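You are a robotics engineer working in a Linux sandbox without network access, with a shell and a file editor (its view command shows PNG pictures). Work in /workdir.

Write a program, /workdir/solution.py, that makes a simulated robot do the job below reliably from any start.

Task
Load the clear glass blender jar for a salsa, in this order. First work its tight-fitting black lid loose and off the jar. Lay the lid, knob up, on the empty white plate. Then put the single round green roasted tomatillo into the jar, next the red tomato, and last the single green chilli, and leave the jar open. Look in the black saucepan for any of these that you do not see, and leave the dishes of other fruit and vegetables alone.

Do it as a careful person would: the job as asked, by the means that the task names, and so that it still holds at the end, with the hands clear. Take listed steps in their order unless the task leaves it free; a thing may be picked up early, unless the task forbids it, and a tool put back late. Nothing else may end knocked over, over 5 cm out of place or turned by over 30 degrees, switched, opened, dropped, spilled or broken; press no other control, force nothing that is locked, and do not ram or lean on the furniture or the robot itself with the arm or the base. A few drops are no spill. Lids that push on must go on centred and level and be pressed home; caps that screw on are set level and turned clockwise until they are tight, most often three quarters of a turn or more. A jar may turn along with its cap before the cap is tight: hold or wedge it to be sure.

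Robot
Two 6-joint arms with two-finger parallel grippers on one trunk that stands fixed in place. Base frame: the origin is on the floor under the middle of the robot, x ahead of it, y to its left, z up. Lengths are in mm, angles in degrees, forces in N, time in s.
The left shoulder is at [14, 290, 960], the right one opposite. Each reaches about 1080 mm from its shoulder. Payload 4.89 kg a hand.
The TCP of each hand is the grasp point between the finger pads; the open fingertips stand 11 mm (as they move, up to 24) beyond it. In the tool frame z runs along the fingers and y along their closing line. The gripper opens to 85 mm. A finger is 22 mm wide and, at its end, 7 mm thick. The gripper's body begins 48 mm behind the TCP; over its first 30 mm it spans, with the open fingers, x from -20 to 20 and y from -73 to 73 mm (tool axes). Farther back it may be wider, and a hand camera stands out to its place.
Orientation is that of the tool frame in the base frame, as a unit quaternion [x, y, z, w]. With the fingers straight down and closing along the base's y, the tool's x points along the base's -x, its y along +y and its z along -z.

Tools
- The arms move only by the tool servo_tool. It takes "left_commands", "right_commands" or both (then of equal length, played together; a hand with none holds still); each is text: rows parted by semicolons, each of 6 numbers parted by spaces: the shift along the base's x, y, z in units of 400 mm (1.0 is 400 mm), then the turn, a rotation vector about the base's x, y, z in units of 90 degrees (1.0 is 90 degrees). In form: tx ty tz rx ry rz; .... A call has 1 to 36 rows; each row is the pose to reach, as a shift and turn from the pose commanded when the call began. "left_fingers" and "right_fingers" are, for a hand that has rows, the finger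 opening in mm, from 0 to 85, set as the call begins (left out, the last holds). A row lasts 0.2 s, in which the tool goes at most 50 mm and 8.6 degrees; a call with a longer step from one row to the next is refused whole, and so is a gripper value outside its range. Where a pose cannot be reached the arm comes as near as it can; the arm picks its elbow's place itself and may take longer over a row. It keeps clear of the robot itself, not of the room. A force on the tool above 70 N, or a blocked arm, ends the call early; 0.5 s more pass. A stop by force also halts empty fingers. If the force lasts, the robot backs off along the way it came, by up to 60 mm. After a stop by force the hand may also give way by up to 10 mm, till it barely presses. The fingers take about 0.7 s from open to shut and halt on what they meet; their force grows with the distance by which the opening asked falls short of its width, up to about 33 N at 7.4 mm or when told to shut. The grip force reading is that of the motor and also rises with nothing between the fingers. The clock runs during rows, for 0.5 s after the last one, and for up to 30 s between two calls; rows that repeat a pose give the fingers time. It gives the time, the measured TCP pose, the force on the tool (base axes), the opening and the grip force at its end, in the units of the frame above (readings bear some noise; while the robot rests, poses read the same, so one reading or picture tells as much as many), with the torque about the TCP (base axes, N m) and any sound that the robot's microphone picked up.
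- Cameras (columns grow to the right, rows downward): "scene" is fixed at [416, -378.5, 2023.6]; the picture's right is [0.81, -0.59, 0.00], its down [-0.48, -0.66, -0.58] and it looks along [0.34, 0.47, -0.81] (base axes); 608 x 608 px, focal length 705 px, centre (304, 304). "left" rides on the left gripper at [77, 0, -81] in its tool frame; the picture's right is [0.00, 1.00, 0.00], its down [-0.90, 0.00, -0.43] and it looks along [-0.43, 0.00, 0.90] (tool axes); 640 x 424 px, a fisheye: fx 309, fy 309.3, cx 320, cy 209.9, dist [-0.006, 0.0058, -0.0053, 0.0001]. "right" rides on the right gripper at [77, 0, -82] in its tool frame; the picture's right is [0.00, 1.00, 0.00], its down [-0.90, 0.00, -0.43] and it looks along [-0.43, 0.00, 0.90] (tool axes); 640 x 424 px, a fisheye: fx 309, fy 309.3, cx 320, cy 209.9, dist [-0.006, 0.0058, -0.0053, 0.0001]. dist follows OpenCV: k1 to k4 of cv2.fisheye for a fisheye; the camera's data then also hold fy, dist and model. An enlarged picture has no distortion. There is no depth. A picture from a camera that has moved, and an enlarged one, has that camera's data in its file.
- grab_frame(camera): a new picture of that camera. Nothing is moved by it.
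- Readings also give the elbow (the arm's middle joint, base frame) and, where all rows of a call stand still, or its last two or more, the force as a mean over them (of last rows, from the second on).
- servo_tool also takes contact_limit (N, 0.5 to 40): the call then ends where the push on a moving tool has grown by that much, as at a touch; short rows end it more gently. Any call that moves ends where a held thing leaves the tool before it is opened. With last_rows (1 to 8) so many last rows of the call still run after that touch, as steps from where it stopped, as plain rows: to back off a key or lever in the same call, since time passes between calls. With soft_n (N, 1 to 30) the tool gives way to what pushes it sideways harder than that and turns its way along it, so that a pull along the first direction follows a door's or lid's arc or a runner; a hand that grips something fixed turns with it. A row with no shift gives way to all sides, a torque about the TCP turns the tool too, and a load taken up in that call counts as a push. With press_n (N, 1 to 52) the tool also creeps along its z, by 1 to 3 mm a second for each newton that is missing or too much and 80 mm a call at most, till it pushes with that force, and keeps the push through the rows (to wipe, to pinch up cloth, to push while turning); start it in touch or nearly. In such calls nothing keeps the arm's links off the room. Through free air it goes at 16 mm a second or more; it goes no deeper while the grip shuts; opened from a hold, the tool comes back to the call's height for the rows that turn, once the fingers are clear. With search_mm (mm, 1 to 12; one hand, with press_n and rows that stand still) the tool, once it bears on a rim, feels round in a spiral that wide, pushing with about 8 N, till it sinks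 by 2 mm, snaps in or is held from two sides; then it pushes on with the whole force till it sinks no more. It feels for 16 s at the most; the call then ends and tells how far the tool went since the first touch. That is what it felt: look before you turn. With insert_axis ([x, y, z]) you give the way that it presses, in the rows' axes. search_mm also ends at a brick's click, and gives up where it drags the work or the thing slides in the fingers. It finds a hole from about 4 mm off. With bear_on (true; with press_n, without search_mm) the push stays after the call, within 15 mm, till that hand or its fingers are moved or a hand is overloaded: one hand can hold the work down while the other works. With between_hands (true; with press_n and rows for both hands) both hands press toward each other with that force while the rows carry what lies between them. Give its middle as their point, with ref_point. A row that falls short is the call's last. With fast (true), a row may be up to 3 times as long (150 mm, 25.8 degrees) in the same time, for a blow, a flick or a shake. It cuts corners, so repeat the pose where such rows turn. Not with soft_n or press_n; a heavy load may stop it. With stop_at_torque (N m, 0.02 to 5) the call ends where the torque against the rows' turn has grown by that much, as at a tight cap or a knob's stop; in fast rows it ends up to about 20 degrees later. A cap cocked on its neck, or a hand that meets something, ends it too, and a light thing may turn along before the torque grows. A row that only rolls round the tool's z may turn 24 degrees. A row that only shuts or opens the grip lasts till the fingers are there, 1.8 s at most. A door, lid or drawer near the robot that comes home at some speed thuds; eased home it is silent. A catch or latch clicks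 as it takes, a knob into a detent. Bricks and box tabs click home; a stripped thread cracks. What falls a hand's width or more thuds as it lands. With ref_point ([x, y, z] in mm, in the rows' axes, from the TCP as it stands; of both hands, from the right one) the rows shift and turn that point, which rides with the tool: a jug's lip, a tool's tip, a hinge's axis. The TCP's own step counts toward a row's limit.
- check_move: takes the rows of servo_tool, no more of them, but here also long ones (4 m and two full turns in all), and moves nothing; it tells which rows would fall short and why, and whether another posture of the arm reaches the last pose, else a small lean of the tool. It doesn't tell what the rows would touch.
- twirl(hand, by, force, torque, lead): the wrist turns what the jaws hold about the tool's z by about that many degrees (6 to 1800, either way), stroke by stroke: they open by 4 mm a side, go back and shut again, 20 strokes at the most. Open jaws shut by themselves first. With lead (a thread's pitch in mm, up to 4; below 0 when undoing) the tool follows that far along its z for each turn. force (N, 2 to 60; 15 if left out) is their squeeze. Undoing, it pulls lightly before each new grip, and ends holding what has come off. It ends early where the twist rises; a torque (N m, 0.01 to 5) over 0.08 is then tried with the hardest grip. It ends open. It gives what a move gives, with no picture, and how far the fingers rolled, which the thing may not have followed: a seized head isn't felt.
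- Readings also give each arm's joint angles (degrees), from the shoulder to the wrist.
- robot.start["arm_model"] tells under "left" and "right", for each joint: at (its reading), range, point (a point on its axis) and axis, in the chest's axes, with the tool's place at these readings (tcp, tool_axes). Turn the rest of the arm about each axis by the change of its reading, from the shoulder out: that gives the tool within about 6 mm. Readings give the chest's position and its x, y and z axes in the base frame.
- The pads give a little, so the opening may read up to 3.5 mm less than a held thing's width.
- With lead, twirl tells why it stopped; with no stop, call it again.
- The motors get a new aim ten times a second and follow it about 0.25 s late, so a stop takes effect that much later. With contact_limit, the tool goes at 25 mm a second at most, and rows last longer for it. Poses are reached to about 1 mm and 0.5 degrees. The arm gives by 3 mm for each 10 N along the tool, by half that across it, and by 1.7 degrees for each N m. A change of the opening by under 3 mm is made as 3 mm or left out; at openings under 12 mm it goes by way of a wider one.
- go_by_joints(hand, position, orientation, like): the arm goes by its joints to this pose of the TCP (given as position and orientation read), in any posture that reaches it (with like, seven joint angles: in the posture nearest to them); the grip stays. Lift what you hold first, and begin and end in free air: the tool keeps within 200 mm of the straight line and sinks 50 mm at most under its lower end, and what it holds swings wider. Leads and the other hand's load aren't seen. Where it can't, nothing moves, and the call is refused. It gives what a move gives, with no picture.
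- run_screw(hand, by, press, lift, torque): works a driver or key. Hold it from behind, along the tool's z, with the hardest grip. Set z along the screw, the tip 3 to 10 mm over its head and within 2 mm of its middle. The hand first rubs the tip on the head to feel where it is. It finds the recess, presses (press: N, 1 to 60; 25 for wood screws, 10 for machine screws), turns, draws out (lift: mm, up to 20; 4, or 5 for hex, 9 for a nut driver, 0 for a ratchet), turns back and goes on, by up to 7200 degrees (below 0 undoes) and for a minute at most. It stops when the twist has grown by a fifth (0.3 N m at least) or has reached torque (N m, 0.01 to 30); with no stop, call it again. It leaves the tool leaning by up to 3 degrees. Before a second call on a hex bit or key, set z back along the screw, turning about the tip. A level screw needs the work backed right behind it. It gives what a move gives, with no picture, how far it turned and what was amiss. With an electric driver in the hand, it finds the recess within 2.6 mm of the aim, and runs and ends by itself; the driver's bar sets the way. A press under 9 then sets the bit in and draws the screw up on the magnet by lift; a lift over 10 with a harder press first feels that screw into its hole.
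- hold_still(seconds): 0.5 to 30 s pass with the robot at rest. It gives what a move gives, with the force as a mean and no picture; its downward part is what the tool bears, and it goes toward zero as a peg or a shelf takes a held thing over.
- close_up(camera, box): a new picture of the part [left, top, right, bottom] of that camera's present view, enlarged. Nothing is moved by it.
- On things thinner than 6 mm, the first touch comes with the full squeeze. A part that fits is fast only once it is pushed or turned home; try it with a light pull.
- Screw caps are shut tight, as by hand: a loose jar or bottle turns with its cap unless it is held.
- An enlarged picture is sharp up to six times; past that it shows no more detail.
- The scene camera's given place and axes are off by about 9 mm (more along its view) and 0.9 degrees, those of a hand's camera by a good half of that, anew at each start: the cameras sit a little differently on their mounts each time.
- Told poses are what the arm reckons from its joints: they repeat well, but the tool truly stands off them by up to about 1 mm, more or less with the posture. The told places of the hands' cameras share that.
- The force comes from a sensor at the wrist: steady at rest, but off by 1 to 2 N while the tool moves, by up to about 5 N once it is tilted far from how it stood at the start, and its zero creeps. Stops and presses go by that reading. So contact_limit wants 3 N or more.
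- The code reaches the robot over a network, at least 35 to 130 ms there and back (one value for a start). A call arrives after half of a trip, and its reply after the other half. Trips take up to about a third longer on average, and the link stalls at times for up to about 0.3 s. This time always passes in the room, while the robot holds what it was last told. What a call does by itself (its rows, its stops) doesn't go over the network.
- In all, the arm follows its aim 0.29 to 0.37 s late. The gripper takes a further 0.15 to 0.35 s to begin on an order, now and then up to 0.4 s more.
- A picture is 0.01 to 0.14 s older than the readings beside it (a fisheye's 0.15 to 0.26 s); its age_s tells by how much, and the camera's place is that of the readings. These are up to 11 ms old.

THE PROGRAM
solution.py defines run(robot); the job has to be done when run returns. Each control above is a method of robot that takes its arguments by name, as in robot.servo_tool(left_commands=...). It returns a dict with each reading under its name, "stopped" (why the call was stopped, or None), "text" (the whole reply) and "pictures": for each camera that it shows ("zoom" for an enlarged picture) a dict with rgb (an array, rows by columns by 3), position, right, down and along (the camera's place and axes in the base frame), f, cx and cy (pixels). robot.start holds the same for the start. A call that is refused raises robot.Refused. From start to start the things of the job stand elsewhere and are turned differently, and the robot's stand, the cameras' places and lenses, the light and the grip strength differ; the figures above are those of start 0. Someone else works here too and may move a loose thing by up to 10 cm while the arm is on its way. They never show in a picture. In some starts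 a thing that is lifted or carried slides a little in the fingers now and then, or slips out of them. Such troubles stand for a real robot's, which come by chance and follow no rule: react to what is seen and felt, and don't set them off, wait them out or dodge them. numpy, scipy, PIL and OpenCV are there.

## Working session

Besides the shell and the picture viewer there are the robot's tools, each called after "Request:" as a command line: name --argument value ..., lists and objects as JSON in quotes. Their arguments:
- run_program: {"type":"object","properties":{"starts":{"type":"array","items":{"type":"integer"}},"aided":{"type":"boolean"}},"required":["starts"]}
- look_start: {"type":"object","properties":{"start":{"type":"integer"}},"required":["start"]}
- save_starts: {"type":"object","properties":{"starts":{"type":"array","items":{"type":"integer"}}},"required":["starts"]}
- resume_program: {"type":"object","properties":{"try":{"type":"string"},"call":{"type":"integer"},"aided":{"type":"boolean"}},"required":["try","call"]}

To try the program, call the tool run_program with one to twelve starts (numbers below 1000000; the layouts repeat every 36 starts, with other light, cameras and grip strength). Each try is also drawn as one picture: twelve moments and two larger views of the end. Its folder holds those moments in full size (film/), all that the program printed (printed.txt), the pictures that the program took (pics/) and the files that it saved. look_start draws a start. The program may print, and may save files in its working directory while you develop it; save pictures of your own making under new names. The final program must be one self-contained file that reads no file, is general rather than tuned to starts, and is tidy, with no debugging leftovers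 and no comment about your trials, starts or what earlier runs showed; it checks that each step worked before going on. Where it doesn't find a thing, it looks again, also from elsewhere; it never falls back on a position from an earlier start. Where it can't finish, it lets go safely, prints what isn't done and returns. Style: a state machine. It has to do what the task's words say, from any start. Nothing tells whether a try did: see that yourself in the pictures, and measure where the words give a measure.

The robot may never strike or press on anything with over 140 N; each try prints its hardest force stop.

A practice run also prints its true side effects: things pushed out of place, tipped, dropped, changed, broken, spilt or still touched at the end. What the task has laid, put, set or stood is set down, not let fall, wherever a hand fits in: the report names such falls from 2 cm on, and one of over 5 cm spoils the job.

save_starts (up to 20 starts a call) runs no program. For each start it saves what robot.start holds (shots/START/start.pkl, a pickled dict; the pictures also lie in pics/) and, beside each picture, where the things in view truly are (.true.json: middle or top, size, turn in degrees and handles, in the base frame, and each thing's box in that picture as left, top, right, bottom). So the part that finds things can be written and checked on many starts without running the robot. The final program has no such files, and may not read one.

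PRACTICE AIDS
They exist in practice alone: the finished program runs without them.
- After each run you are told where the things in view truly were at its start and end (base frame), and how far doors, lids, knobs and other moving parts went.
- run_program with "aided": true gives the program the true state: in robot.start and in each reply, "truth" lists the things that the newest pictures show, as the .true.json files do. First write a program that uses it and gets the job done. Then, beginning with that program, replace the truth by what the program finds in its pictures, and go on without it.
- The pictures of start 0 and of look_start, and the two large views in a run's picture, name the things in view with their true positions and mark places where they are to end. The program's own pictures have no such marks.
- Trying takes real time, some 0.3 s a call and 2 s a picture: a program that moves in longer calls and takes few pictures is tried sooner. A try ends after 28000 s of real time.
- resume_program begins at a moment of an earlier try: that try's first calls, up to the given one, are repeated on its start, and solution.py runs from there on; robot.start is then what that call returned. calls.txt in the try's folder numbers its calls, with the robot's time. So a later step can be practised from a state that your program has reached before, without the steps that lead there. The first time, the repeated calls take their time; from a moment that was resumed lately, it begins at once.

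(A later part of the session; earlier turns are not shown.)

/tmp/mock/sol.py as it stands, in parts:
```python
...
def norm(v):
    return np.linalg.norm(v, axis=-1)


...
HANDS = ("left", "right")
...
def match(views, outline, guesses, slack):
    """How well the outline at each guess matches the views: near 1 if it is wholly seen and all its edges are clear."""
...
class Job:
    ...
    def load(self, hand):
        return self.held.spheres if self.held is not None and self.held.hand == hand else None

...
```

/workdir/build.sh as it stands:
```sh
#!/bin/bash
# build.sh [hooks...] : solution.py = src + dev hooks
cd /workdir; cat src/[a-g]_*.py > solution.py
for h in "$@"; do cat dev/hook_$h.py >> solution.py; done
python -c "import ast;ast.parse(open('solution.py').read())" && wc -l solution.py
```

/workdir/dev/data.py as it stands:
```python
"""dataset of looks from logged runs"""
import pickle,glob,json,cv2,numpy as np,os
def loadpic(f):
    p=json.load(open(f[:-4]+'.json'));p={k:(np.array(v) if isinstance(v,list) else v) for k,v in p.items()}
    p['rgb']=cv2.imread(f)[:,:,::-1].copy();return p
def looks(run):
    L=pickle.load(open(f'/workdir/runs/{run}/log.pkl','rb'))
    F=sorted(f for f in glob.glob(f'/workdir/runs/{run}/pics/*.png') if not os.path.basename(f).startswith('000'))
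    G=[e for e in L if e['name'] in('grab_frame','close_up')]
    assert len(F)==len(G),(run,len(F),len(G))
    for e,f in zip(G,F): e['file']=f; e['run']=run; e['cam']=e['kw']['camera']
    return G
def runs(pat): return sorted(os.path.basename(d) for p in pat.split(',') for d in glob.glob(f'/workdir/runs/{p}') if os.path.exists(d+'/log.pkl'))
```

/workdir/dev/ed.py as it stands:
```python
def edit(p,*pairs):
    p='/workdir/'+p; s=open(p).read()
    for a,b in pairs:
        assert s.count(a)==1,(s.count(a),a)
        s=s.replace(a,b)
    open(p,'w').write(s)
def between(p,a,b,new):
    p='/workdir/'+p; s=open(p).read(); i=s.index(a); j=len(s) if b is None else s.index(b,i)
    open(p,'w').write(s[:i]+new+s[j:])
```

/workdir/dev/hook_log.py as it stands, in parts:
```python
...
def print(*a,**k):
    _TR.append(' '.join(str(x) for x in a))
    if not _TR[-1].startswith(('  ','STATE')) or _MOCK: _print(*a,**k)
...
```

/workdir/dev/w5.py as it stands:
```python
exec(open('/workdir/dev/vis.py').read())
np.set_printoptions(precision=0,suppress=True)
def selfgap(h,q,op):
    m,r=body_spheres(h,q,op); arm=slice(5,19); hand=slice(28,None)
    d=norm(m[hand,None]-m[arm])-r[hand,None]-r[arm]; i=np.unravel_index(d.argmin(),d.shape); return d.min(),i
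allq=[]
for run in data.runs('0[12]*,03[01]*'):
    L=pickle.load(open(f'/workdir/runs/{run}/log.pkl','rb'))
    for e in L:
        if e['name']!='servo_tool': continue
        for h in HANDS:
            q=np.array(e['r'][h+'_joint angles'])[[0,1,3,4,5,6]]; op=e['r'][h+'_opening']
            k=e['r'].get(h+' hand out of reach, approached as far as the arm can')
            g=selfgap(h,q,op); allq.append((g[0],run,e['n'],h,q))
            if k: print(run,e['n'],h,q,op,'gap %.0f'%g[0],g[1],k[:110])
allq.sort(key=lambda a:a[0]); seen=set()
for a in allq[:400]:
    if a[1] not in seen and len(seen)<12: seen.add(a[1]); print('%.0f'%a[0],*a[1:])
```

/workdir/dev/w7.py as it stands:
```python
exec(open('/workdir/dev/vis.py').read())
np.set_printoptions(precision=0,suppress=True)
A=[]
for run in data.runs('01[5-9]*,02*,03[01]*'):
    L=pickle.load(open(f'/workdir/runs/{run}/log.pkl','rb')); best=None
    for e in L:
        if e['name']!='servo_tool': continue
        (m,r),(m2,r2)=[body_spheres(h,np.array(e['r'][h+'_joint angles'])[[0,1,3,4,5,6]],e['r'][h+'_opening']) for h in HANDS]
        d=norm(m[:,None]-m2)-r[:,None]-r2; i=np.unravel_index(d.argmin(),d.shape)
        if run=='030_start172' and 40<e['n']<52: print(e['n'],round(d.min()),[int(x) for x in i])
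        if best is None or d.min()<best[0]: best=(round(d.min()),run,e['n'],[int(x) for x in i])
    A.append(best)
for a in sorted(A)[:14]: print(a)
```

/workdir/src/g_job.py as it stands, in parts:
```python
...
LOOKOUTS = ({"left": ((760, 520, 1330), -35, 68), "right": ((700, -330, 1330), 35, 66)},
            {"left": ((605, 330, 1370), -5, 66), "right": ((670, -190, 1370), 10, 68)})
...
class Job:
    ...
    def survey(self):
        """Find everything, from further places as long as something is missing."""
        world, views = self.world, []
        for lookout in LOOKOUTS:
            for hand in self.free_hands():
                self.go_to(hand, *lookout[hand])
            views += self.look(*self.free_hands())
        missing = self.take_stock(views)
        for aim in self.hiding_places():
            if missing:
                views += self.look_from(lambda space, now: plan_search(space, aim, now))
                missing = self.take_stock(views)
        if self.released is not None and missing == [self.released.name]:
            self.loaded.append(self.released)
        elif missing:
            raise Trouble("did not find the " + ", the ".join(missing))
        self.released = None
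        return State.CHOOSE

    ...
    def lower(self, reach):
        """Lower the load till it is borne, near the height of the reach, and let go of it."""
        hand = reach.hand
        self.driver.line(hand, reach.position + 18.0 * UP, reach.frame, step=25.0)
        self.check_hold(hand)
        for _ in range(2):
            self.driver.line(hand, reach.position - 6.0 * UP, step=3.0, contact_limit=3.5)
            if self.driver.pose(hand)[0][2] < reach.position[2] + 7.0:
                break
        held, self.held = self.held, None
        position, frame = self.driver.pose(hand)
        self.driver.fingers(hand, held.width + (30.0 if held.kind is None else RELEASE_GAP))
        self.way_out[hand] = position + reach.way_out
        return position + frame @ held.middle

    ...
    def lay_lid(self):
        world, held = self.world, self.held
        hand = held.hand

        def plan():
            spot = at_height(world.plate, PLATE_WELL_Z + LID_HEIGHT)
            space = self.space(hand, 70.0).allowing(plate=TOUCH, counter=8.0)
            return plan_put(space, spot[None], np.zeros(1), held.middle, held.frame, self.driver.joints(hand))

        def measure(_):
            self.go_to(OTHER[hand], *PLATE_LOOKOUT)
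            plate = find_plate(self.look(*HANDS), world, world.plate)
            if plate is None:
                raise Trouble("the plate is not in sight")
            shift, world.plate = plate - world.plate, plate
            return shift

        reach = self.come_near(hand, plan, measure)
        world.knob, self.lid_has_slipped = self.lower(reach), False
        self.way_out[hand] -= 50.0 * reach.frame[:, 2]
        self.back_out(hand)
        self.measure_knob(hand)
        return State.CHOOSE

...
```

Request:
run_program --starts '[193,161,168,171,172,177,157,197,132,136,141,121]' --aided true

```text
start 193: the program ran to its end; ended at 303 s after 222 calls; force stops 0; side effects: none; picture: runs/034_start193/film.png
truly, at the start (base frame, mm): blender jar middle [881.0, 102.0, 1017.0], turned 40.0 degrees; blender lid middle [863.0, 87.0, 1150.0], turned 40.0 degrees; enamel plate middle [746.0, 662.0, 911.0], turned 178.0 degrees; roasted tomatillo middle [889.0, -285.0, 964.0], turned -93.0 degrees; plum tomato middle [851.0, -205.0, 972.0], turned -95.0 degrees; jalapeno chilli middle [919.0, 595.0, 911.0], turned 126.0 degrees
truly, at the end (base frame, mm): blender jar middle [940.0, 145.0, 1017.0], turned 31.0 degrees; blender lid middle [745.0, 663.0, 927.0], turned 160.0 degrees; enamel plate middle [746.0, 662.0, 911.0], turned 178.0 degrees; plum tomato middle [926.0, 111.0, 955.0], turned 154.0 degrees; jalapeno chilli middle [906.0, 151.0, 954.0], turned 171.0 degrees; saucepan middle [903.0, -308.0, 1005.0], turned -52.0 degrees
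truly, parts that move: blender rotor turns from 0 (shut) to 360 (open) degrees: -0 at the start, -4.7 to 0.3 on the way, -4.7 at the end; pot drawer slides from 0 (shut) to 350 (open) mm: 0 at the start, 0 to 0 on the way, 0 at the end; oven knob turns from 0 (shut) to 240 (open) degrees: 0 at the start, 0 to 0 on the way, 0 at the end; oven light button slides from 0 (shut) to 4 (open) mm: -0 at the start, -0 to -0 on the way, -0 at the end; pan drawer slides from 0 (shut) to 350 (open) mm: 0 at the start, 0 to 0 on the way, 0 at the end; front left burner knob turns from 0 (shut) to 160 (open) degrees: 0 at the start, 0 to 0 on the way, 0 at the end; back left burner knob turns from 0 (shut) to 160 (open) degrees: 0 at the start, 0 to 0 on the way, 0 at the end; centre burner knob turns from 0 (shut) to 160 (open) degrees: 0 at the start, 0 to 0 on the way, 0 at the end
The jar is loaded and open.
END clock 302 calls 222 cpu 40 troubles 0

start 161: the program ran to its end; ended at 335 s after 235 calls; force stops 0; side effects: none; picture: runs/034_start161/film.png
truly, at the start (base frame, mm): blender jar middle [771.0, 191.0, 1017.0], turned 50.0 degrees; blender lid middle [755.0, 173.0, 1150.0], turned 50.0 degrees; enamel plate middle [764.0, 623.0, 911.0], turned -152.0 degrees; roasted tomatillo middle [889.0, -285.0, 964.0], turned -93.0 degrees; plum tomato middle [851.0, -205.0, 972.0], turned -95.0 degrees; jalapeno chilli middle [1061.0, 190.0, 911.0], turned 3.0 degrees
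truly, at the end (base frame, mm): blender jar middle [768.0, 190.0, 1017.0], turned 47.0 degrees; blender lid middle [762.0, 623.0, 927.0], turned -175.0 degrees; enamel plate middle [764.0, 623.0, 911.0], turned -152.0 degrees; roasted tomatillo middle [730.0, 166.0, 936.0], turned -77.0 degrees; plum tomato middle [775.0, 174.0, 956.0], turned -48.0 degrees; jalapeno chilli middle [726.0, 189.0, 952.0], turned -142.0 degrees; saucepan middle [903.0, -308.0, 1005.0], turned -52.0 degrees
truly, parts that move: blender rotor turns from 0 (shut) to 360 (open) degrees: -0 at the start, -0.1 to 3.7 on the way, 3.7 at the end; pot drawer slides from 0 (shut) to 350 (open) mm: 0 at the start, 0 to 0 on the way, 0 at the end; pan drawer slides from 0 (shut) to 350 (open) mm: 0 at the start, 0 to 0 on the way, 0 at the end; oven knob turns from 0 (shut) to 240 (open) degrees: 0 at the start, 0 to 0 on the way, 0 at the end; oven light button slides from 0 (shut) to 4 (open) mm: -0 at the start, -0 to -0 on the way, -0 at the end; front left burner knob turns from 0 (shut) to 160 (open) degrees: 0 at the start, 0 to 0 on the way, 0 at the end; back left burner knob turns from 0 (shut) to 160 (open) degrees: 0 at the start, 0 to 0 on the way, 0 at the end; centre burner knob turns from 0 (shut) to 160 (open) degrees: 0 at the start, 0 to 0 on the way, 0 at the end
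The jar is loaded and open.
END clock 335 calls 235 cpu 44 troubles 0

start 168: the program ran to its end; ended at 265 s after 191 calls; force stops 0; side effects: none; picture: runs/034_start168/film.png
truly, at the start (base frame, mm): blender jar middle [896.0, 54.0, 1017.0], turned 47.0 degrees; blender lid middle [880.0, 37.0, 1150.0], turned 47.0 degrees; enamel plate middle [782.0, 593.0, 911.0], turned -9.0 degrees; roasted tomatillo middle [889.0, -285.0, 964.0], turned -93.0 degrees; plum tomato middle [851.0, -205.0, 972.0], turned -95.0 degrees; jalapeno chilli middle [740.0, 261.0, 911.0], turned -163.0 degrees
truly, at the end (base frame, mm): blender jar middle [889.0, 51.0, 1017.0], turned 49.0 degrees; blender lid middle [781.0, 593.0, 927.0], turned 153.0 degrees; enamel plate middle [782.0, 593.0, 911.0], turned -9.0 degrees; roasted tomatillo middle [872.0, 7.0, 935.0], turned -139.0 degrees; plum tomato middle [868.0, 51.0, 951.0], turned -164.0 degrees; jalapeno chilli middle [907.0, 41.0, 954.0], turned 66.0 degrees; saucepan middle [903.0, -308.0, 1005.0], turned -52.0 degrees
truly, parts that move: blender rotor turns from 0 (shut) to 360 (open) degrees: -0 at the start, -1.9 to -0 on the way, -1.7 at the end; pot drawer slides from 0 (shut) to 350 (open) mm: 0 at the start, 0 to 0 on the way, 0 at the end; oven knob turns from 0 (shut) to 240 (open) degrees: 0 at the start, 0 to 0 on the way, 0 at the end; oven light button slides from 0 (shut) to 4 (open) mm: -0 at the start, -0 to -0 on the way, -0 at the end; pan drawer slides from 0 (shut) to 350 (open) mm: 0 at the start, 0 to 0 on the way, 0 at the end; front left burner knob turns from 0 (shut) to 160 (open) degrees: 0 at the start, 0 to 0 on the way, 0 at the end; back left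 burner knob turns from 0 (shut) to 160 (open) degrees: 0 at the start, 0 to 0 on the way, 0 at the end; centre burner knob turns from 0 (shut) to 160 (open) degrees: 0 at the start, 0 to 0 on the way, 0 at the end
The jar is loaded and open.
END clock 265 calls 191 cpu 37 troubles 0

start 171: the program ran to its end; ended at 345 s after 249 calls; force stops 0; side effects: none; picture: runs/034_start171/film.png
truly, at the start (base frame, mm): blender jar middle [792.0, 121.0, 1017.0], turned 103.0 degrees; blender lid middle [797.0, 98.0, 1150.0], turned 103.0 degrees; enamel plate middle [768.0, 465.0, 911.0], turned 164.0 degrees; roasted tomatillo middle [889.0, -485.0, 964.0], turned -93.0 degrees; plum tomato middle [850.0, -405.0, 972.0], turned -95.0 degrees; jalapeno chilli middle [964.0, 8.0, 911.0], turned 140.0 degrees
truly, at the end (base frame, mm): blender jar middle [794.0, 121.0, 1017.0], turned 107.0 degrees; blender lid middle [770.0, 465.0, 927.0], turned 149.0 degrees; enamel plate middle [768.0, 465.0, 911.0], turned 164.0 degrees; roasted tomatillo middle [778.0, 108.0, 935.0], turned -47.0 degrees; plum tomato middle [823.0, 94.0, 948.0], turned 76.0 degrees; jalapeno chilli middle [777.0, 87.0, 952.0], turned 121.0 degrees
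truly, parts that move: blender rotor turns from 0 (shut) to 360 (open) degrees: -0 at the start, -0.1 to 0.3 on the way, 0.3 at the end; pot drawer slides from 0 (shut) to 350 (open) mm: 0 at the start, 0 to 0 on the way, 0 at the end; pan drawer slides from 0 (shut) to 350 (open) mm: 0 at the start, 0 to 0 on the way, 0 at the end; oven light button slides from 0 (shut) to 4 (open) mm: -0 at the start, -0 to -0 on the way, -0 at the end; oven knob turns from 0 (shut) to 240 (open) degrees: 0 at the start, 0 to 0 on the way, 0 at the end; front left burner knob turns from 0 (shut) to 160 (open) degrees: 0 at the start, 0 to 0 on the way, 0 at the end; back left burner knob turns from 0 (shut) to 160 (open) degrees: 0 at the start, 0 to 0 on the way, 0 at the end; centre burner knob turns from 0 (shut) to 160 (open) degrees: 0 at the start, 0 to 0 on the way, 0 at the end
The jar is loaded and open.
END clock 345 calls 249 cpu 51 troubles 0

start 172: the program ran to its end; ended at 290 s after 205 calls; force stops 0; side effects: none; picture: runs/034_start172/film.png
truly, at the start (base frame, mm): blender jar middle [881.0, -34.0, 1017.0], turned 54.0 degrees; blender lid middle [867.0, -53.0, 1150.0], turned 54.0 degrees; enamel plate middle [697.0, 401.0, 911.0], turned -166.0 degrees; roasted tomatillo middle [839.0, -435.0, 964.0], turned -93.0 degrees; plum tomato middle [800.0, -355.0, 972.0], turned -95.0 degrees; jalapeno chilli middle [961.0, 202.0, 911.0], turned 141.0 degrees
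truly, at the end (base frame, mm): blender jar middle [882.0, -40.0, 1017.0], turned 51.0 degrees; blender lid middle [699.0, 401.0, 927.0], turned 134.0 degrees; enamel plate middle [697.0, 401.0, 911.0], turned -166.0 degrees; roasted tomatillo middle [854.0, -80.0, 935.0], turned -159.0 degrees; plum tomato middle [887.0, -51.0, 950.0], turned -70.0 degrees; jalapeno chilli middle [843.0, -81.0, 960.0], turned 142.0 degrees
truly, parts that move: blender rotor turns from 0 (shut) to 360 (open) degrees: -0 at the start, -1.8 to 5.2 on the way, -1.8 at the end; pot drawer slides from 0 (shut) to 350 (open) mm: 0 at the start, 0 to 0 on the way, 0 at the end; oven knob turns from 0 (shut) to 240 (open) degrees: 0 at the start, 0 to 0 on the way, 0 at the end; pan drawer slides from 0 (shut) to 350 (open) mm: 0 at the start, 0 to 0 on the way, 0 at the end; oven light button slides from 0 (shut) to 4 (open) mm: -0 at the start, -0 to -0 on the way, -0 at the end; front left burner knob turns from 0 (shut) to 160 (open) degrees: 0 at the start, 0 to 0 on the way, 0 at the end; back left burner knob turns from 0 (shut) to 160 (open) degrees: 0 at the start, 0 to 0 on the way, 0 at the end; centre burner knob turns from 0 (shut) to 160 (open) degrees: 0 at the start, 0 to 0 on the way, 0 at the end
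The jar is loaded and open.
END clock 290 calls 205 cpu 35 troubles 0

start 177: the program ran to its end; ended at 226 s after 165 calls; force stops 0; side effects: none; picture: runs/034_start177/film.png
truly, at the start (base frame, mm): blender jar middle [855.0, 73.0, 1017.0], turned 142.0 degrees; blender lid middle [874.0, 59.0, 1150.0], turned 142.0 degrees; enamel plate middle [856.0, 715.0, 911.0], turned -31.0 degrees; roasted tomatillo middle [939.0, -285.0, 964.0], turned -93.0 degrees; plum tomato middle [901.0, -205.0, 972.0], turned -95.0 degrees; jalapeno chilli middle [1000.0, 293.0, 911.0], turned -18.0 degrees
truly, at the end (base frame, mm): blender jar middle [856.0, 74.0, 1017.0], turned 143.0 degrees; blender lid middle [855.0, 714.0, 927.0], turned -178.0 degrees; enamel plate middle [856.0, 715.0, 911.0], turned -31.0 degrees; roasted tomatillo middle [859.0, 78.0, 936.0], turned -13.0 degrees; plum tomato middle [880.0, 46.0, 954.0], turned -63.0 degrees; jalapeno chilli middle [906.0, 70.0, 948.0], turned -37.0 degrees
truly, parts that move: blender rotor turns from 0 (shut) to 360 (open) degrees: -0 at the start, -0.1 to 0.9 on the way, 0.9 at the end; pot drawer slides from 0 (shut) to 350 (open) mm: 0 at the start, 0 to 0 on the way, 0 at the end; oven knob turns from 0 (shut) to 240 (open) degrees: 0 at the start, 0 to 0 on the way, 0 at the end; oven light button slides from 0 (shut) to 4 (open) mm: -0 at the start, -0 to -0 on the way, -0 at the end; pan drawer slides from 0 (shut) to 350 (open) mm: 0 at the start, 0 to 0 on the way, 0 at the end; front left burner knob turns from 0 (shut) to 160 (open) degrees: 0 at the start, 0 to 0 on the way, 0 at the end; back left burner knob turns from 0 (shut) to 160 (open) degrees: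 0 at the start, 0 to 0 on the way, 0 at the end; centre burner knob turns from 0 (shut) to 160 (open) degrees: 0 at the start, 0 to 0 on the way, 0 at the end
The jar is loaded and open.
END clock 226 calls 165 cpu 29 troubles 0

start 157: the program ran to its end; ended at 276 s after 199 calls; force stops 0; side effects: none; picture: runs/034_start157/film.png
truly, at the start (base frame, mm): blender jar middle [881.0, 102.0, 1017.0], turned 40.0 degrees; blender lid middle [863.0, 87.0, 1150.0], turned 40.0 degrees; enamel plate middle [746.0, 662.0, 911.0], turned 178.0 degrees; roasted tomatillo middle [889.0, -285.0, 964.0], turned -93.0 degrees; plum tomato middle [851.0, -205.0, 972.0], turned -95.0 degrees; jalapeno chilli middle [919.0, 595.0, 911.0], turned 126.0 degrees
truly, at the end (base frame, mm): blender jar middle [874.0, 91.0, 1017.0], turned 41.0 degrees; blender lid middle [747.0, 662.0, 927.0], turned 163.0 degrees; enamel plate middle [746.0, 662.0, 911.0], turned 178.0 degrees; roasted tomatillo middle [867.0, 99.0, 935.0], turned -132.0 degrees; plum tomato middle [868.0, 59.0, 949.0], turned -151.0 degrees; jalapeno chilli middle [836.0, 103.0, 947.0], turned -152.0 degrees; saucepan middle [903.0, -308.0, 1005.0], turned -52.0 degrees
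truly, parts that move: blender rotor turns from 0 (shut) to 360 (open) degrees: -0 at the start, -1 to -0 on the way, -0.9 at the end; pot drawer slides from 0 (shut) to 350 (open) mm: 0 at the start, 0 to 0 on the way, 0 at the end; oven knob turns from 0 (shut) to 240 (open) degrees: 0 at the start, 0 to 0 on the way, 0 at the end; oven light button slides from 0 (shut) to 4 (open) mm: -0 at the start, -0 to -0 on the way, -0 at the end; pan drawer slides from 0 (shut) to 350 (open) mm: 0 at the start, 0 to 0 on the way, 0 at the end; front left burner knob turns from 0 (shut) to 160 (open) degrees: 0 at the start, 0 to 0 on the way, 0 at the end; back left burner knob turns from 0 (shut) to 160 (open) degrees: 0 at the start, 0 to 0 on the way, 0 at the end; centre burner knob turns from 0 (shut) to 160 (open) degrees: 0 at the start, 0 to 0 on the way, 0 at the end
The jar is loaded and open.
END clock 276 calls 199 cpu 38 troubles 0

start 197: the program ran to its end; ended at 347 s after 239 calls; force stops 0; side effects: none; picture: runs/034_start197/film.png
truly, at the start (base frame, mm): blender jar middle [771.0, 191.0, 1017.0], turned 50.0 degrees; blender lid middle [755.0, 173.0, 1150.0], turned 50.0 degrees; enamel plate middle [764.0, 623.0, 911.0], turned -152.0 degrees; roasted tomatillo middle [889.0, -285.0, 964.0], turned -93.0 degrees; plum tomato middle [851.0, -205.0, 972.0], turned -95.0 degrees; jalapeno chilli middle [1061.0, 190.0, 911.0], turned 3.0 degrees
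truly, at the end (base frame, mm): blender jar middle [769.0, 191.0, 1017.0], turned 50.0 degrees; blender lid middle [762.0, 625.0, 927.0], turned -176.0 degrees; enamel plate middle [764.0, 623.0, 911.0], turned -152.0 degrees; roasted tomatillo middle [726.0, 172.0, 939.0], turned -104.0 degrees; plum tomato middle [775.0, 169.0, 949.0], turned -92.0 degrees; jalapeno chilli middle [746.0, 208.0, 959.0], turned 67.0 degrees; saucepan middle [903.0, -308.0, 1005.0], turned -52.0 degrees
truly, parts that move: blender rotor turns from 0 (shut) to 360 (open) degrees: -0 at the start, -2.1 to -0 on the way, -2 at the end; pot drawer slides from 0 (shut) to 350 (open) mm: 0 at the start, 0 to 0 on the way, 0 at the end; pan drawer slides from 0 (shut) to 350 (open) mm: 0 at the start, 0 to 0 on the way, 0 at the end; oven knob turns from 0 (shut) to 240 (open) degrees: 0 at the start, 0 to 0 on the way, 0 at the end; oven light button slides from 0 (shut) to 4 (open) mm: -0 at the start, -0 to -0 on the way, -0 at the end; front left burner knob turns from 0 (shut) to 160 (open) degrees: 0 at the start, 0 to 0 on the way, 0 at the end; back left burner knob turns from 0 (shut) to 160 (open) degrees: 0 at the start, 0 to 0 on the way, 0 at the end; centre burner knob turns from 0 (shut) to 160 (open) degrees: 0 at the start, 0 to 0 on the way, 0 at the end
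The jar is loaded and open.
END clock 347 calls 239 cpu 50 troubles 0

start 132: the program ran to its end; ended at 299 s after 201 calls; force stops 0; side effects: none; picture: runs/034_start132/film.png
truly, at the start (base frame, mm): blender jar middle [896.0, 54.0, 1017.0], turned 47.0 degrees; blender lid middle [880.0, 37.0, 1150.0], turned 47.0 degrees; enamel plate middle [782.0, 593.0, 911.0], turned -9.0 degrees; roasted tomatillo middle [889.0, -285.0, 964.0], turned -93.0 degrees; plum tomato middle [851.0, -205.0, 972.0], turned -95.0 degrees; jalapeno chilli middle [740.0, 261.0, 911.0], turned -163.0 degrees
truly, at the end (base frame, mm): blender jar middle [904.0, 59.0, 1017.0], turned 43.0 degrees; blender lid middle [788.0, 588.0, 929.0], turned 154.0 degrees; enamel plate middle [783.0, 593.0, 911.0], turned -9.0 degrees; roasted tomatillo middle [892.0, 17.0, 938.0], turned 84.0 degrees; plum tomato middle [873.0, 59.0, 952.0], turned -125.0 degrees; jalapeno chilli middle [918.0, 62.0, 955.0], turned 72.0 degrees; saucepan middle [903.0, -308.0, 1005.0], turned -52.0 degrees
truly, parts that move: blender rotor turns from 0 (shut) to 360 (open) degrees: -0 at the start, -0.3 to 0.2 on the way, 0.2 at the end; pot drawer slides from 0 (shut) to 350 (open) mm: 0 at the start, 0 to 0 on the way, 0 at the end; oven knob turns from 0 (shut) to 240 (open) degrees: 0 at the start, 0 to 0 on the way, 0 at the end; oven light button slides from 0 (shut) to 4 (open) mm: -0 at the start, -0 to -0 on the way, -0 at the end; pan drawer slides from 0 (shut) to 350 (open) mm: 0 at the start, 0 to 0 on the way, 0 at the end; front left burner knob turns from 0 (shut) to 160 (open) degrees: 0 at the start, 0 to 0 on the way, 0 at the end; back left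 burner knob turns from 0 (shut) to 160 (open) degrees: 0 at the start, 0 to 0 on the way, 0 at the end; centre burner knob turns from 0 (shut) to 160 (open) degrees: 0 at the start, 0 to 0 on the way, 0 at the end
The jar is loaded and open.
END clock 298 calls 201 cpu 37 troubles 0

start 136: the program ran to its end; ended at 287 s after 198 calls; force stops 0; side effects: none; picture: runs/034_start136/film.png
truly, at the start (base frame, mm): blender jar middle [881.0, -34.0, 1017.0], turned 54.0 degrees; blender lid middle [867.0, -53.0, 1150.0], turned 54.0 degrees; enamel plate middle [697.0, 401.0, 911.0], turned -166.0 degrees; roasted tomatillo middle [839.0, -435.0, 964.0], turned -93.0 degrees; plum tomato middle [800.0, -355.0, 972.0], turned -95.0 degrees; jalapeno chilli middle [961.0, 202.0, 911.0], turned 141.0 degrees
truly, at the end (base frame, mm): blender jar middle [881.0, -42.0, 1017.0], turned 51.0 degrees; blender lid middle [699.0, 401.0, 927.0], turned 133.0 degrees; enamel plate middle [697.0, 401.0, 911.0], turned -166.0 degrees; roasted tomatillo middle [839.0, -59.0, 938.0], turned -153.0 degrees; plum tomato middle [886.0, -69.0, 949.0], turned -110.0 degrees; jalapeno chilli middle [851.0, -66.0, 963.0], turned 73.0 degrees
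truly, parts that move: blender rotor turns from 0 (shut) to 360 (open) degrees: -0 at the start, -0.4 to -0 on the way, -0.4 at the end; pot drawer slides from 0 (shut) to 350 (open) mm: 0 at the start, 0 to 0 on the way, 0 at the end; oven knob turns from 0 (shut) to 240 (open) degrees: 0 at the start, 0 to 0 on the way, 0 at the end; pan drawer slides from 0 (shut) to 350 (open) mm: 0 at the start, 0 to 0 on the way, 0 at the end; front left burner knob turns from 0 (shut) to 160 (open) degrees: 0 at the start, 0 to 0 on the way, 0 at the end; back left burner knob turns from 0 (shut) to 160 (open) degrees: 0 at the start, 0 to 0 on the way, 0 at the end; centre burner knob turns from 0 (shut) to 160 (open) degrees: 0 at the start, 0 to 0 on the way, 0 at the end
The jar is loaded and open.
END clock 286 calls 198 cpu 38 troubles 0

start 141: the program ran to its end; ended at 227 s after 167 calls; force stops 0; side effects: none; picture: runs/034_start141/film.png
truly, at the start (base frame, mm): blender jar middle [855.0, 73.0, 1017.0], turned 142.0 degrees; blender lid middle [874.0, 59.0, 1150.0], turned 142.0 degrees; enamel plate middle [856.0, 715.0, 911.0], turned -31.0 degrees; roasted tomatillo middle [939.0, -285.0, 964.0], turned -93.0 degrees; plum tomato middle [901.0, -205.0, 972.0], turned -95.0 degrees; jalapeno chilli middle [1000.0, 293.0, 911.0], turned -18.0 degrees
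truly, at the end (base frame, mm): blender jar middle [855.0, 73.0, 1017.0], turned 143.0 degrees; blender lid middle [856.0, 714.0, 927.0], turned -178.0 degrees; enamel plate middle [856.0, 715.0, 911.0], turned -31.0 degrees; roasted tomatillo middle [865.0, 36.0, 935.0], turned -135.0 degrees; plum tomato middle [893.0, 70.0, 949.0], turned -59.0 degrees; jalapeno chilli middle [844.0, 50.0, 953.0], turned -94.0 degrees
truly, parts that move: blender rotor turns from 0 (shut) to 360 (open) degrees: -0 at the start, -0 to 0.3 on the way, 0.3 at the end; pot drawer slides from 0 (shut) to 350 (open) mm: 0 at the start, 0 to 0 on the way, 0 at the end; oven knob turns from 0 (shut) to 240 (open) degrees: 0 at the start, 0 to 0 on the way, 0 at the end; oven light button slides from 0 (shut) to 4 (open) mm: -0 at the start, -0 to -0 on the way, -0 at the end; pan drawer slides from 0 (shut) to 350 (open) mm: 0 at the start, 0 to 0 on the way, 0 at the end; front left burner knob turns from 0 (shut) to 160 (open) degrees: 0 at the start, 0 to 0 on the way, 0 at the end; back left burner knob turns from 0 (shut) to 160 (open) degrees: 0 at the start, 0 to 0 on the way, 0 at the end
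The jar is loaded and open.
END clock 227 calls 167 cpu 31 troubles 0

start 121: the program ran to its end; ended at 285 s after 199 calls; force stops 0; side effects: none; picture: runs/034_start121/film.png
truly, at the start (base frame, mm): blender jar middle [881.0, 102.0, 1017.0], turned 40.0 degrees; blender lid middle [863.0, 87.0, 1150.0], turned 40.0 degrees; enamel plate middle [746.0, 662.0, 911.0], turned 178.0 degrees; roasted tomatillo middle [889.0, -285.0, 964.0], turned -93.0 degrees; plum tomato middle [851.0, -205.0, 972.0], turned -95.0 degrees; jalapeno chilli middle [919.0, 595.0, 911.0], turned 126.0 degrees
truly, at the end (base frame, mm): blender jar middle [878.0, 95.0, 1017.0], turned 38.0 degrees; blender lid middle [746.0, 663.0, 927.0], turned 161.0 degrees; enamel plate middle [746.0, 662.0, 911.0], turned 178.0 degrees; roasted tomatillo middle [840.0, 61.0, 937.0], turned -49.0 degrees; plum tomato middle [881.0, 83.0, 951.0], turned -82.0 degrees; jalapeno chilli middle [847.0, 65.0, 962.0], turned 124.0 degrees; saucepan middle [903.0, -308.0, 1005.0], turned -52.0 degrees
truly, parts that move: hood light switch slides from 0 (shut) to 35 (open) mm: 0 at the start, 0 to 0 on the way, 0 at the end; blender rotor turns from 0 (shut) to 360 (open) degrees: -0 at the start, -3.1 to 0.2 on the way, -3.1 at the end; pot drawer slides from 0 (shut) to 350 (open) mm: 0 at the start, 0 to 0 on the way, 0 at the end; oven knob turns from 0 (shut) to 240 (open) degrees: 0 at the start, 0 to 0 on the way, 0 at the end; oven light button slides from 0 (shut) to 4 (open) mm: -0 at the start, -0 to -0 on the way, -0 at the end; pan drawer slides from 0 (shut) to 350 (open) mm: 0 at the start, 0 to 0 on the way, 0 at the end; front left burner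 knob turns from 0 (shut) to 160 (open) degrees: 0 at the start, 0 to 0 on the way, 0 at the end; back left burner knob turns from 0 (shut) to 160 (open) degrees: 0 at the start, 0 to 0 on the way, 0 at the end
The jar is loaded and open.
END clock 284 calls 199 cpu 42 troubles 0
```

```bash
cd /workdir && grep -l SHORT runs/034*/trace.txt; grep -n "jar \[" runs/034_start193/trace.txt | cut -c1-220 | head -20; sed -i "s/data.runs('0\[12\]\*,03\[01\]\*')/data.runs(sys.argv[1])/" dev/w5.py; sed -i "s/data.runs('01\[5-9\]\*,02\*,03\[01\]\*')/data.runs(sys.argv[1])/" dev/w7.py; python dev/w5.py '034*'; python dev/w7.py '034*'
```

```text
47:  #42 67.4 l rows26  [856.6, 83.7, 1178.0] F [-1.1, 0.4, 3.7] op 38.8 36.3   | jar [839, 95, 1017] y159 t0 lid [861, 86, 1150] y159 t0
73:  #74 112.4 r rows5  [683.3, 152.6, 1099.3] F [-0.5, -1.5, 0.1] op 55.3 0.1   | jar [857, 111, 1017] y159 t0
75:  #75 | jar [878, 130, 1017] y157 t0
76:  #76 116.9 l rows18  [745.5, 669.3, 1016.9] F [0.2, 0.2, -1.6] op 38.8 36.1   | jar [903, 153, 1017] y156 t0 lid [749, 665, 988] y160 t1
100:  #105 153.4 l rows21  [853.9, 145.2, 1134.8] F [0.2, 0.5, -1.1] op 8.4 36.8   | jar [934, 159, 1018] y60 t0
112:  #117 164.8 l rows1 {'left_fingers': 0.0} [864.1, 100.5, 1133.6] F [1.1, 1.3, -0.8] op 6.8 36.5   | jar [937, 154, 1018] y56 t0
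113:  #119 167.0 l rows7  [852.1, 128.6, 1133.5] F [-2.6, -1.3, 0.1] op 6.8 36.6   | jar [940, 145, 1018] y31 t0
27 034_start193 74 right [  47.   45.   59.  138.  143. -130.]
28 034_start121 52 right [  46.   45.   60.  139.  143. -130.]
28 034_start157 52 right [  46.   44.   61.  139.  143. -131.]
44 034_start172 56 right [  37.   40.   57.  116.  135. -116.]
44 034_start136 74 right [  38.   40.   55.  113.  135. -115.]
45 034_start177 36 right [ 43.  52.  36. 109. 134.  60.]
45 034_start197 124 right [  53.   40.   56.  119.  134. -121.]
45 034_start141 60 right [ 43.  51.  37. 109. 134.  61.]
45 034_start161 124 right [  53.   40.   56.  119.  134. -121.]
46 034_start132 45 left [ 30.  44.  35. 112. 131.  47.]
46 034_start168 50 right [  41.   43.   52.  119.  133. -123.]
46 034_start171 130 right [  48.   38.   60.  121.  133. -122.]
(17, '034_start136', 64, [19, 22])
(20, '034_start172', 68, [19, 22])
(25, '034_start121', 66, [70, 70])
(26, '034_start171', 122, [70, 72])
(26, '034_start193', 64, [70, 70])
(29, '034_start157', 64, [70, 70])
(32, '034_start168', 60, [19, 22])
(32, '034_start177', 48, [19, 22])
(34, '034_start132', 60, [19, 22])
(34, '034_start141', 50, [19, 22])
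(48, '034_start161', 112, [46, 71])
(49, '034_start197', 114, [46, 71])
```

View /workdir/runs/034_start193/film.png

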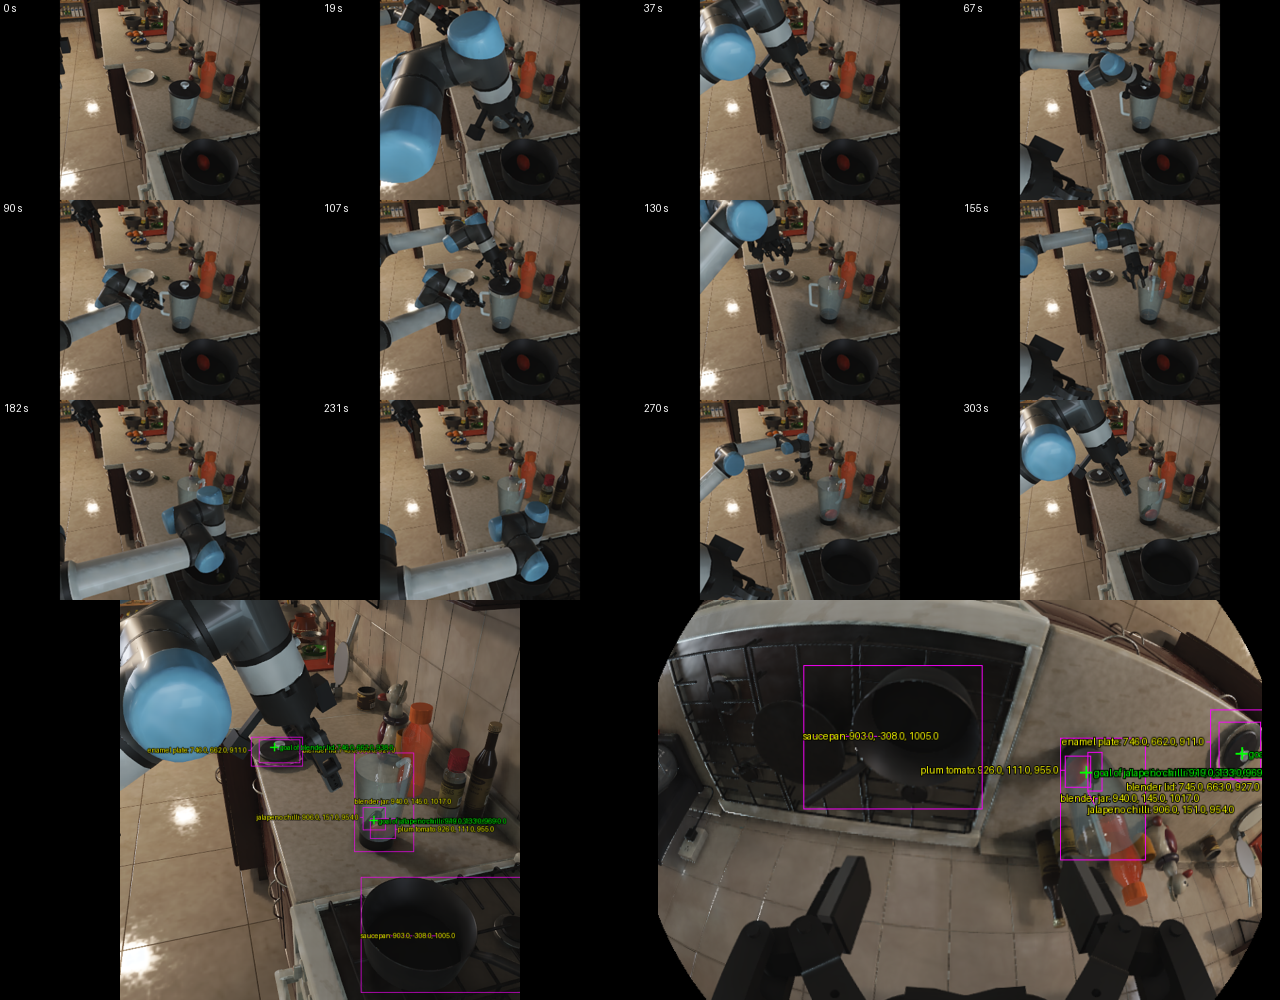

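```bash
cd /workdir && cat > dev/w9.py <<'E'
exec(open('/workdir/dev/vis.py').read())
from collections import defaultdict
K=defaultdict(list); S=Counter()
for run in data.runs(sys.argv[1]):
    L=pickle.load(open(f'/workdir/runs/{run}/log.pkl','rb'))
    for e in L:
        for k,v in e['r'].items(): K[k].append((run,e['n'],v))
        if e['r'].get('stopped'): S[''.join(c for c in e['r']['stopped'] if not c.isdigit())[:110]]+=1
for k,v in K.items():
    if len(v)<1500: print(k,len(v),len({a[0] for a in v}),str(v[-1])[:200])
for k,v in S.items(): print(v,k)
print(Counter(''.join(c for c in str(v[2]) if not c.isdigit())[:90] for v in K.get('heard',[])))
E
python dev/w9.py '02[5-9]*,03[014]*'
```

```text
arm_model 66 66 ('034_start197', 0, {'left': {'at': [19.04, -12.86, 0.0, 73.21, 60.38, 90.01, 18.99], 'range': [[-170.0, 170.0], [-95.0, 112.0], [0.0, 0.0], [2.0, 164.0], [-66.0, 273.0], [-170.0, 170.0], [-175.0, 175
left_mean force 1122 60 ('034_start197', 222, [-0.07, -0.2, -0.03])
right_mean force 1122 60 ('034_start197', 222, [0.16, 1.18, 2.14])
stopped in row 9 (left hand) 50 41 ('034_start197', 134, "the force on the tool changed by as much as was asked; the commanded pose now lies on the row's line, as far along as the tool got")
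right hand out of reach, approached as far as the arm can 11 7 ('031_start193', 41, "row 2 (row 2: the arm would meet the robot's body; short by 26.0 mm and 0.0 degrees)")
heard 201 59 ('034_start197', 174, 'thud')
stopped in row 8 (left hand) 8 8 ('034_start132', 86, "the force on the tool changed by as much as was asked; the commanded pose now lies on the row's line, as far along as the tool got")
stopped in row 6 (left hand) 2 2 ('034_start141', 68, "the force on the tool changed by as much as was asked; the commanded pose now lies on the row's line, as far along as the tool got")
stopped in row 4 (left hand) 3 3 ('034_start141', 70, "the force on the tool changed by as much as was asked; the commanded pose now lies on the row's line, as far along as the tool got")
stopped in row 7 (left hand) 3 3 ('031_start184', 53, "the force on the tool changed by as much as was asked; the commanded pose now lies on the row's line, as far along as the tool got")
stopped in row 3 (left hand) 2 2 ('031_start188', 45, "the force on the tool changed by as much as was asked; the commanded pose now lies on the row's line, as far along as the tool got")
stopped in row 5 (left hand) 1 1 ('031_start188', 44, "the force on the tool changed by as much as was asked; the commanded pose now lies on the row's line, as far along as the tool got")
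stops so far 4 1 ('031_start193', 44, '3, the hardest at 435 N')
stopped in row 3 (right hand) 1 1 ('031_start193', 41, 'the force on the tool passed its limit at 435 N (the readings are from after the stop); the commanded pose is now the measured one')
the right forearm leant on something, up to 313 N 1 1 ('031_start193', 42, '')
hardest press of base, trunk or arm so far 3 1 ('031_start193', 44, '320 N')
stopped in row 1 (right hand) 2 1 ('031_start193', 43, 'the arm was blocked (forearm on something outside); the commanded pose is now the measured one')
the right forearm leant on something, up to 322 N 1 1 ('031_start193', 43, '')
the right forearm leant on something, up to 16 N 1 1 ('031_start193', 44, '')
every row is in reach 866 12 ('034_start197', 236, '')
69 stopped in row  (left hand): the force on the tool changed by as much as was asked; the commanded pose now lie
2 stopped in row  (right hand): the force on the tool passed its limit at  N (the readings are from after the st
1 stopped in row  (right hand): the arm was blocked (forearm on something outside); the commanded pose is now th
Counter({'thud': 140, 'pop': 59, 'thud, thud': 2})
```

```bash
cd /workdir && printf '\n\n' >> src/e_see.py && ./build.sh && python - <<'E'
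import ast,re,collections
s=open('solution.py').read(); t=ast.parse(s)
words=collections.Counter(re.findall(r'[A-Za-z_]\w*',s))
defs=set()
for n in ast.walk(t):
    if isinstance(n,(ast.FunctionDef,ast.ClassDef)): defs.add(n.name)
    elif isinstance(n,ast.Name) and isinstance(n.ctx,ast.Store): defs.add(n.id)
    elif isinstance(n,ast.alias): defs.add(n.asname or n.name)
    elif isinstance(n,ast.arg): defs.add(n.arg)
print('once:',[d for d in defs if words[d]<2])
for f in ast.walk(t):
    if isinstance(f,ast.FunctionDef):
        st={n.id for n in ast.walk(f) if isinstance(n,ast.Name) and isinstance(n.ctx,ast.Store)}|{a.arg for a in f.args.args}
        ld={n.id for n in ast.walk(f) if isinstance(n,ast.Name) and isinstance(n.ctx,ast.Load)}
        u=st-ld-{'_','self'}
        if u: print('unused',f.name,u)
L=s.split('\n')
print('long',[i+1 for i,l in enumerate(L) if len(l)>120],'trail',[i+1 for i,l in enumerate(L) if l!=l.rstrip()])
for i,l in enumerate(L):
    if l.startswith(('def ','class ','@data','# -----')) and not L[i-1].startswith('@'):
        k=0
        while L[i-1-k]=='': k+=1
        if k!=2 and not L[i-1-k].startswith('# ---'): print(i+1,k,l[:60])
E
grep -n "#" solution.py | grep -v -- "-----" | cut -c1-150
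```

```text
1956 solution.py
once: []
unused survey {'world'}
unused deliver {'world'}
long [] trail []
17 1 # ----------------------------------------------------------
58 1 # ----------------------------------------------------------
19:COUNTER_X, COUNTER_Z = 480.0, 900.0  # nothing of the kitchen is nearer than COUNTER_X
22:CLUTTER_Z = 1200.0  # bottles and the like are taken to be this tall
26:CONTENTS_Z = 985.0  # the loaded jar is filled to about here
29:HANDLE_CORNERS = ((76.0, 1117.0), (110.8, 1112.0), (102.0, 988.0), (62.0, 978.0))  # radius and height
32:LID_HEIGHT = 41.0  # from the lid's underside to the middle of its knob
44:    reds: tuple     # the range of log(red / green) on it, less that of the counter
45:    yellows: tuple  # the same for log(green / blue)
46:    tone: tuple     # the weights of log red, green and blue in which it exceeds what it lies on
153:FOREARM_SPHERES, HAND_SPHERES = slice(5, 16), slice(28, None)  # parts of what body_spheres gives
155:CAMERA_AXES = np.array([[0.0, 1.0, 0.0], [-0.9032, 0.0, -0.4292], [-0.4292, 0.0, 0.9032]])  # right, down, along
268:    jar: np.ndarray = None      # a point of the jar's axis
269:    handle: float = None        # the bearing of its handle
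270:    knob: np.ndarray = None     # the middle of the lid's knob, None while the lid is held
273:    corner: np.ndarray = None   # where the counter's front meets the stove, which lies at smaller y
275:    clutter: list = field(default_factory=list)  # upright cylinders: (middle, radius, top)
359:ARM_GAP = 12.0      # extra room between the two arms
360:OWN_GAP = 24.0      # the room that a hand needs to its own forearm
361:TOUCH = np.inf      # the allowance for an obstacle that may be touched
362:PAD_EASE = 12.0     # the pads may come this much nearer to the worktop than to things whose places are measured
371:    other: tuple = None         # the other arm's spheres
373:    allow: dict = field(default_factory=dict)  # by an obstacle's name, how much nearer it may be approached
391:            own = (own - radii[HAND_SPHERES]).min(-1) - OWN_GAP  # it rests on the joints alone, so a little is plenty
701:# A tone weighs the logarithms of red, green and blue, so that a clear step across an edge comes to about 1.
705:NEAR = 300.0  # what is seen from farther off than this counts for less
712:    outward: np.ndarray     # unit vectors across the edge and across the line of sight
714:    tones: tuple            # the inside exceeds the outside in at least one of them
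720:    mount_error: tuple = (0.0, 0.0, 0.0)  # how far it sits off its told place, in its own axes
721:    aim_error: tuple = (0.0, 0.0)         # how many pixels off the picture's middle its told line of sight lies
722:    cast: tuple = (0.0, 0.0, 0.0)         # the logarithms of the colour that it gives the counter
873:# Edges of an open finger in the tool frame: start, end, the way from their dark side to their light one, point count.
953:MOVED = 120.0  # how far from its last known place a thing is looked for in a single near view
1237:    kind: Kind  # None for the lid
1240:    frame: np.ndarray  # the tool's frame when it was picked up
1244:# Poses as (position, yaw, pitch).
1262:        self.loaded = []            # the ingredients that are in the jar
1263:        self.released = None        # the ingredient that was let go in the jar's mouth, till it is seen again
1265:        self.turned = 0.0           # how far the robot has turned the jar
1266:        self.home = None            # where the jar belongs, while the robot has slid it aside
1267:        self.blocked = None         # an ingredient that the jar stands in the way of
1269:        self.way_out = {hand: None for hand in HANDS}  # where a hand that is among things backs out to
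```

```bash
cd /workdir && python - <<'E'
exec(open('dev/ed.py').read())
edit('src/g_job.py',('''        world, views = self.world, []
        for lookout in LOOKOUTS:''','''        views = []
        for lookout in LOOKOUTS:'''),('''        world, held = self.world, self.held
        hand, kind = held.hand, held.kind

        def plan():
            return plan_drop''','''        held = self.held
        hand, kind = held.hand, held.kind

        def plan():
            return plan_drop'''))
E
cat > dev/w10.py <<'E'
exec(open('/workdir/dev/vis.py').read())
import re
np.set_printoptions(precision=0,suppress=True,linewidth=200)
tot=0
for run in data.runs(sys.argv[1]):
    L=pickle.load(open(f'/workdir/runs/{run}/log.pkl','rb')); tot+=1
    try: T=open(f'/workdir/runs/{run}/trace.txt').read().split('\n')
    except: continue
    st={}; cur=''
    for l in T:
        if l.startswith('STATE'): cur=l.split()[1]
        m=re.match(r'  #(\d+)',l)
        if m: st[int(m.group(1))]=cur
    done=set()
    for a,b in zip(L,L[1:]):
        for n in ('blender jar','enamel plate','saucepan','jalapeno chilli','blender lid','plum tomato','roasted tomatillo'):
            if n in a['truth'] and n in b['truth'] and n not in done:
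                p,q=np.array(a['truth'][n]['centre']),np.array(b['truth'][n]['centre'])
                if norm(p-q)>12 and abs(p[2]-q[2])<3 and n in('blender jar','enamel plate','saucepan'):
                    pos=[np.array(e['r'][h+'_position']) for e in (a,b) for h in HANDS if h+'_position' in e['r']]
                    s=st.get(b['n'],'?')
                    if s in('slide_jar','turn_jar','turn_back'): continue
                    done.add(n); print(run,n,b['n'],s,'t=%s'%b['r'].get('clock'),[int(norm(x-p)) for x in pos],'to',norm(np.array(L[-1]['truth'][n]['centre'])-p).round())
print(tot)
E
python dev/w10.py '01[5-9]*,02*,03[014]*'
```

```text
016_start0 blender jar 40 lay_lid t=84.3 [215, 185, 574, 185] to 86.0
018_start40 blender jar 64 pick t=125.3 [523, 896] to 60.0
019_start49 blender jar 69 pick t=134.8 [642, 782] to 23.0
020_start57 blender jar 42 lay_lid t=81.0 [217, 182, 301, 182] to 78.0
026_start94 blender jar 67 lay_lid t=139.6 [300, 184, 300, 435] to 54.0
029_start79 blender jar 61 peek t=124.6 [577, 204, 577, 166] to 51.0
031_start193 blender jar 42 survey t=95.9 [533, 127, 534, 94] to 18.0
034_start193 blender jar 74 pull_lid t=112.4 [218, 185] to 113.0
122
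```

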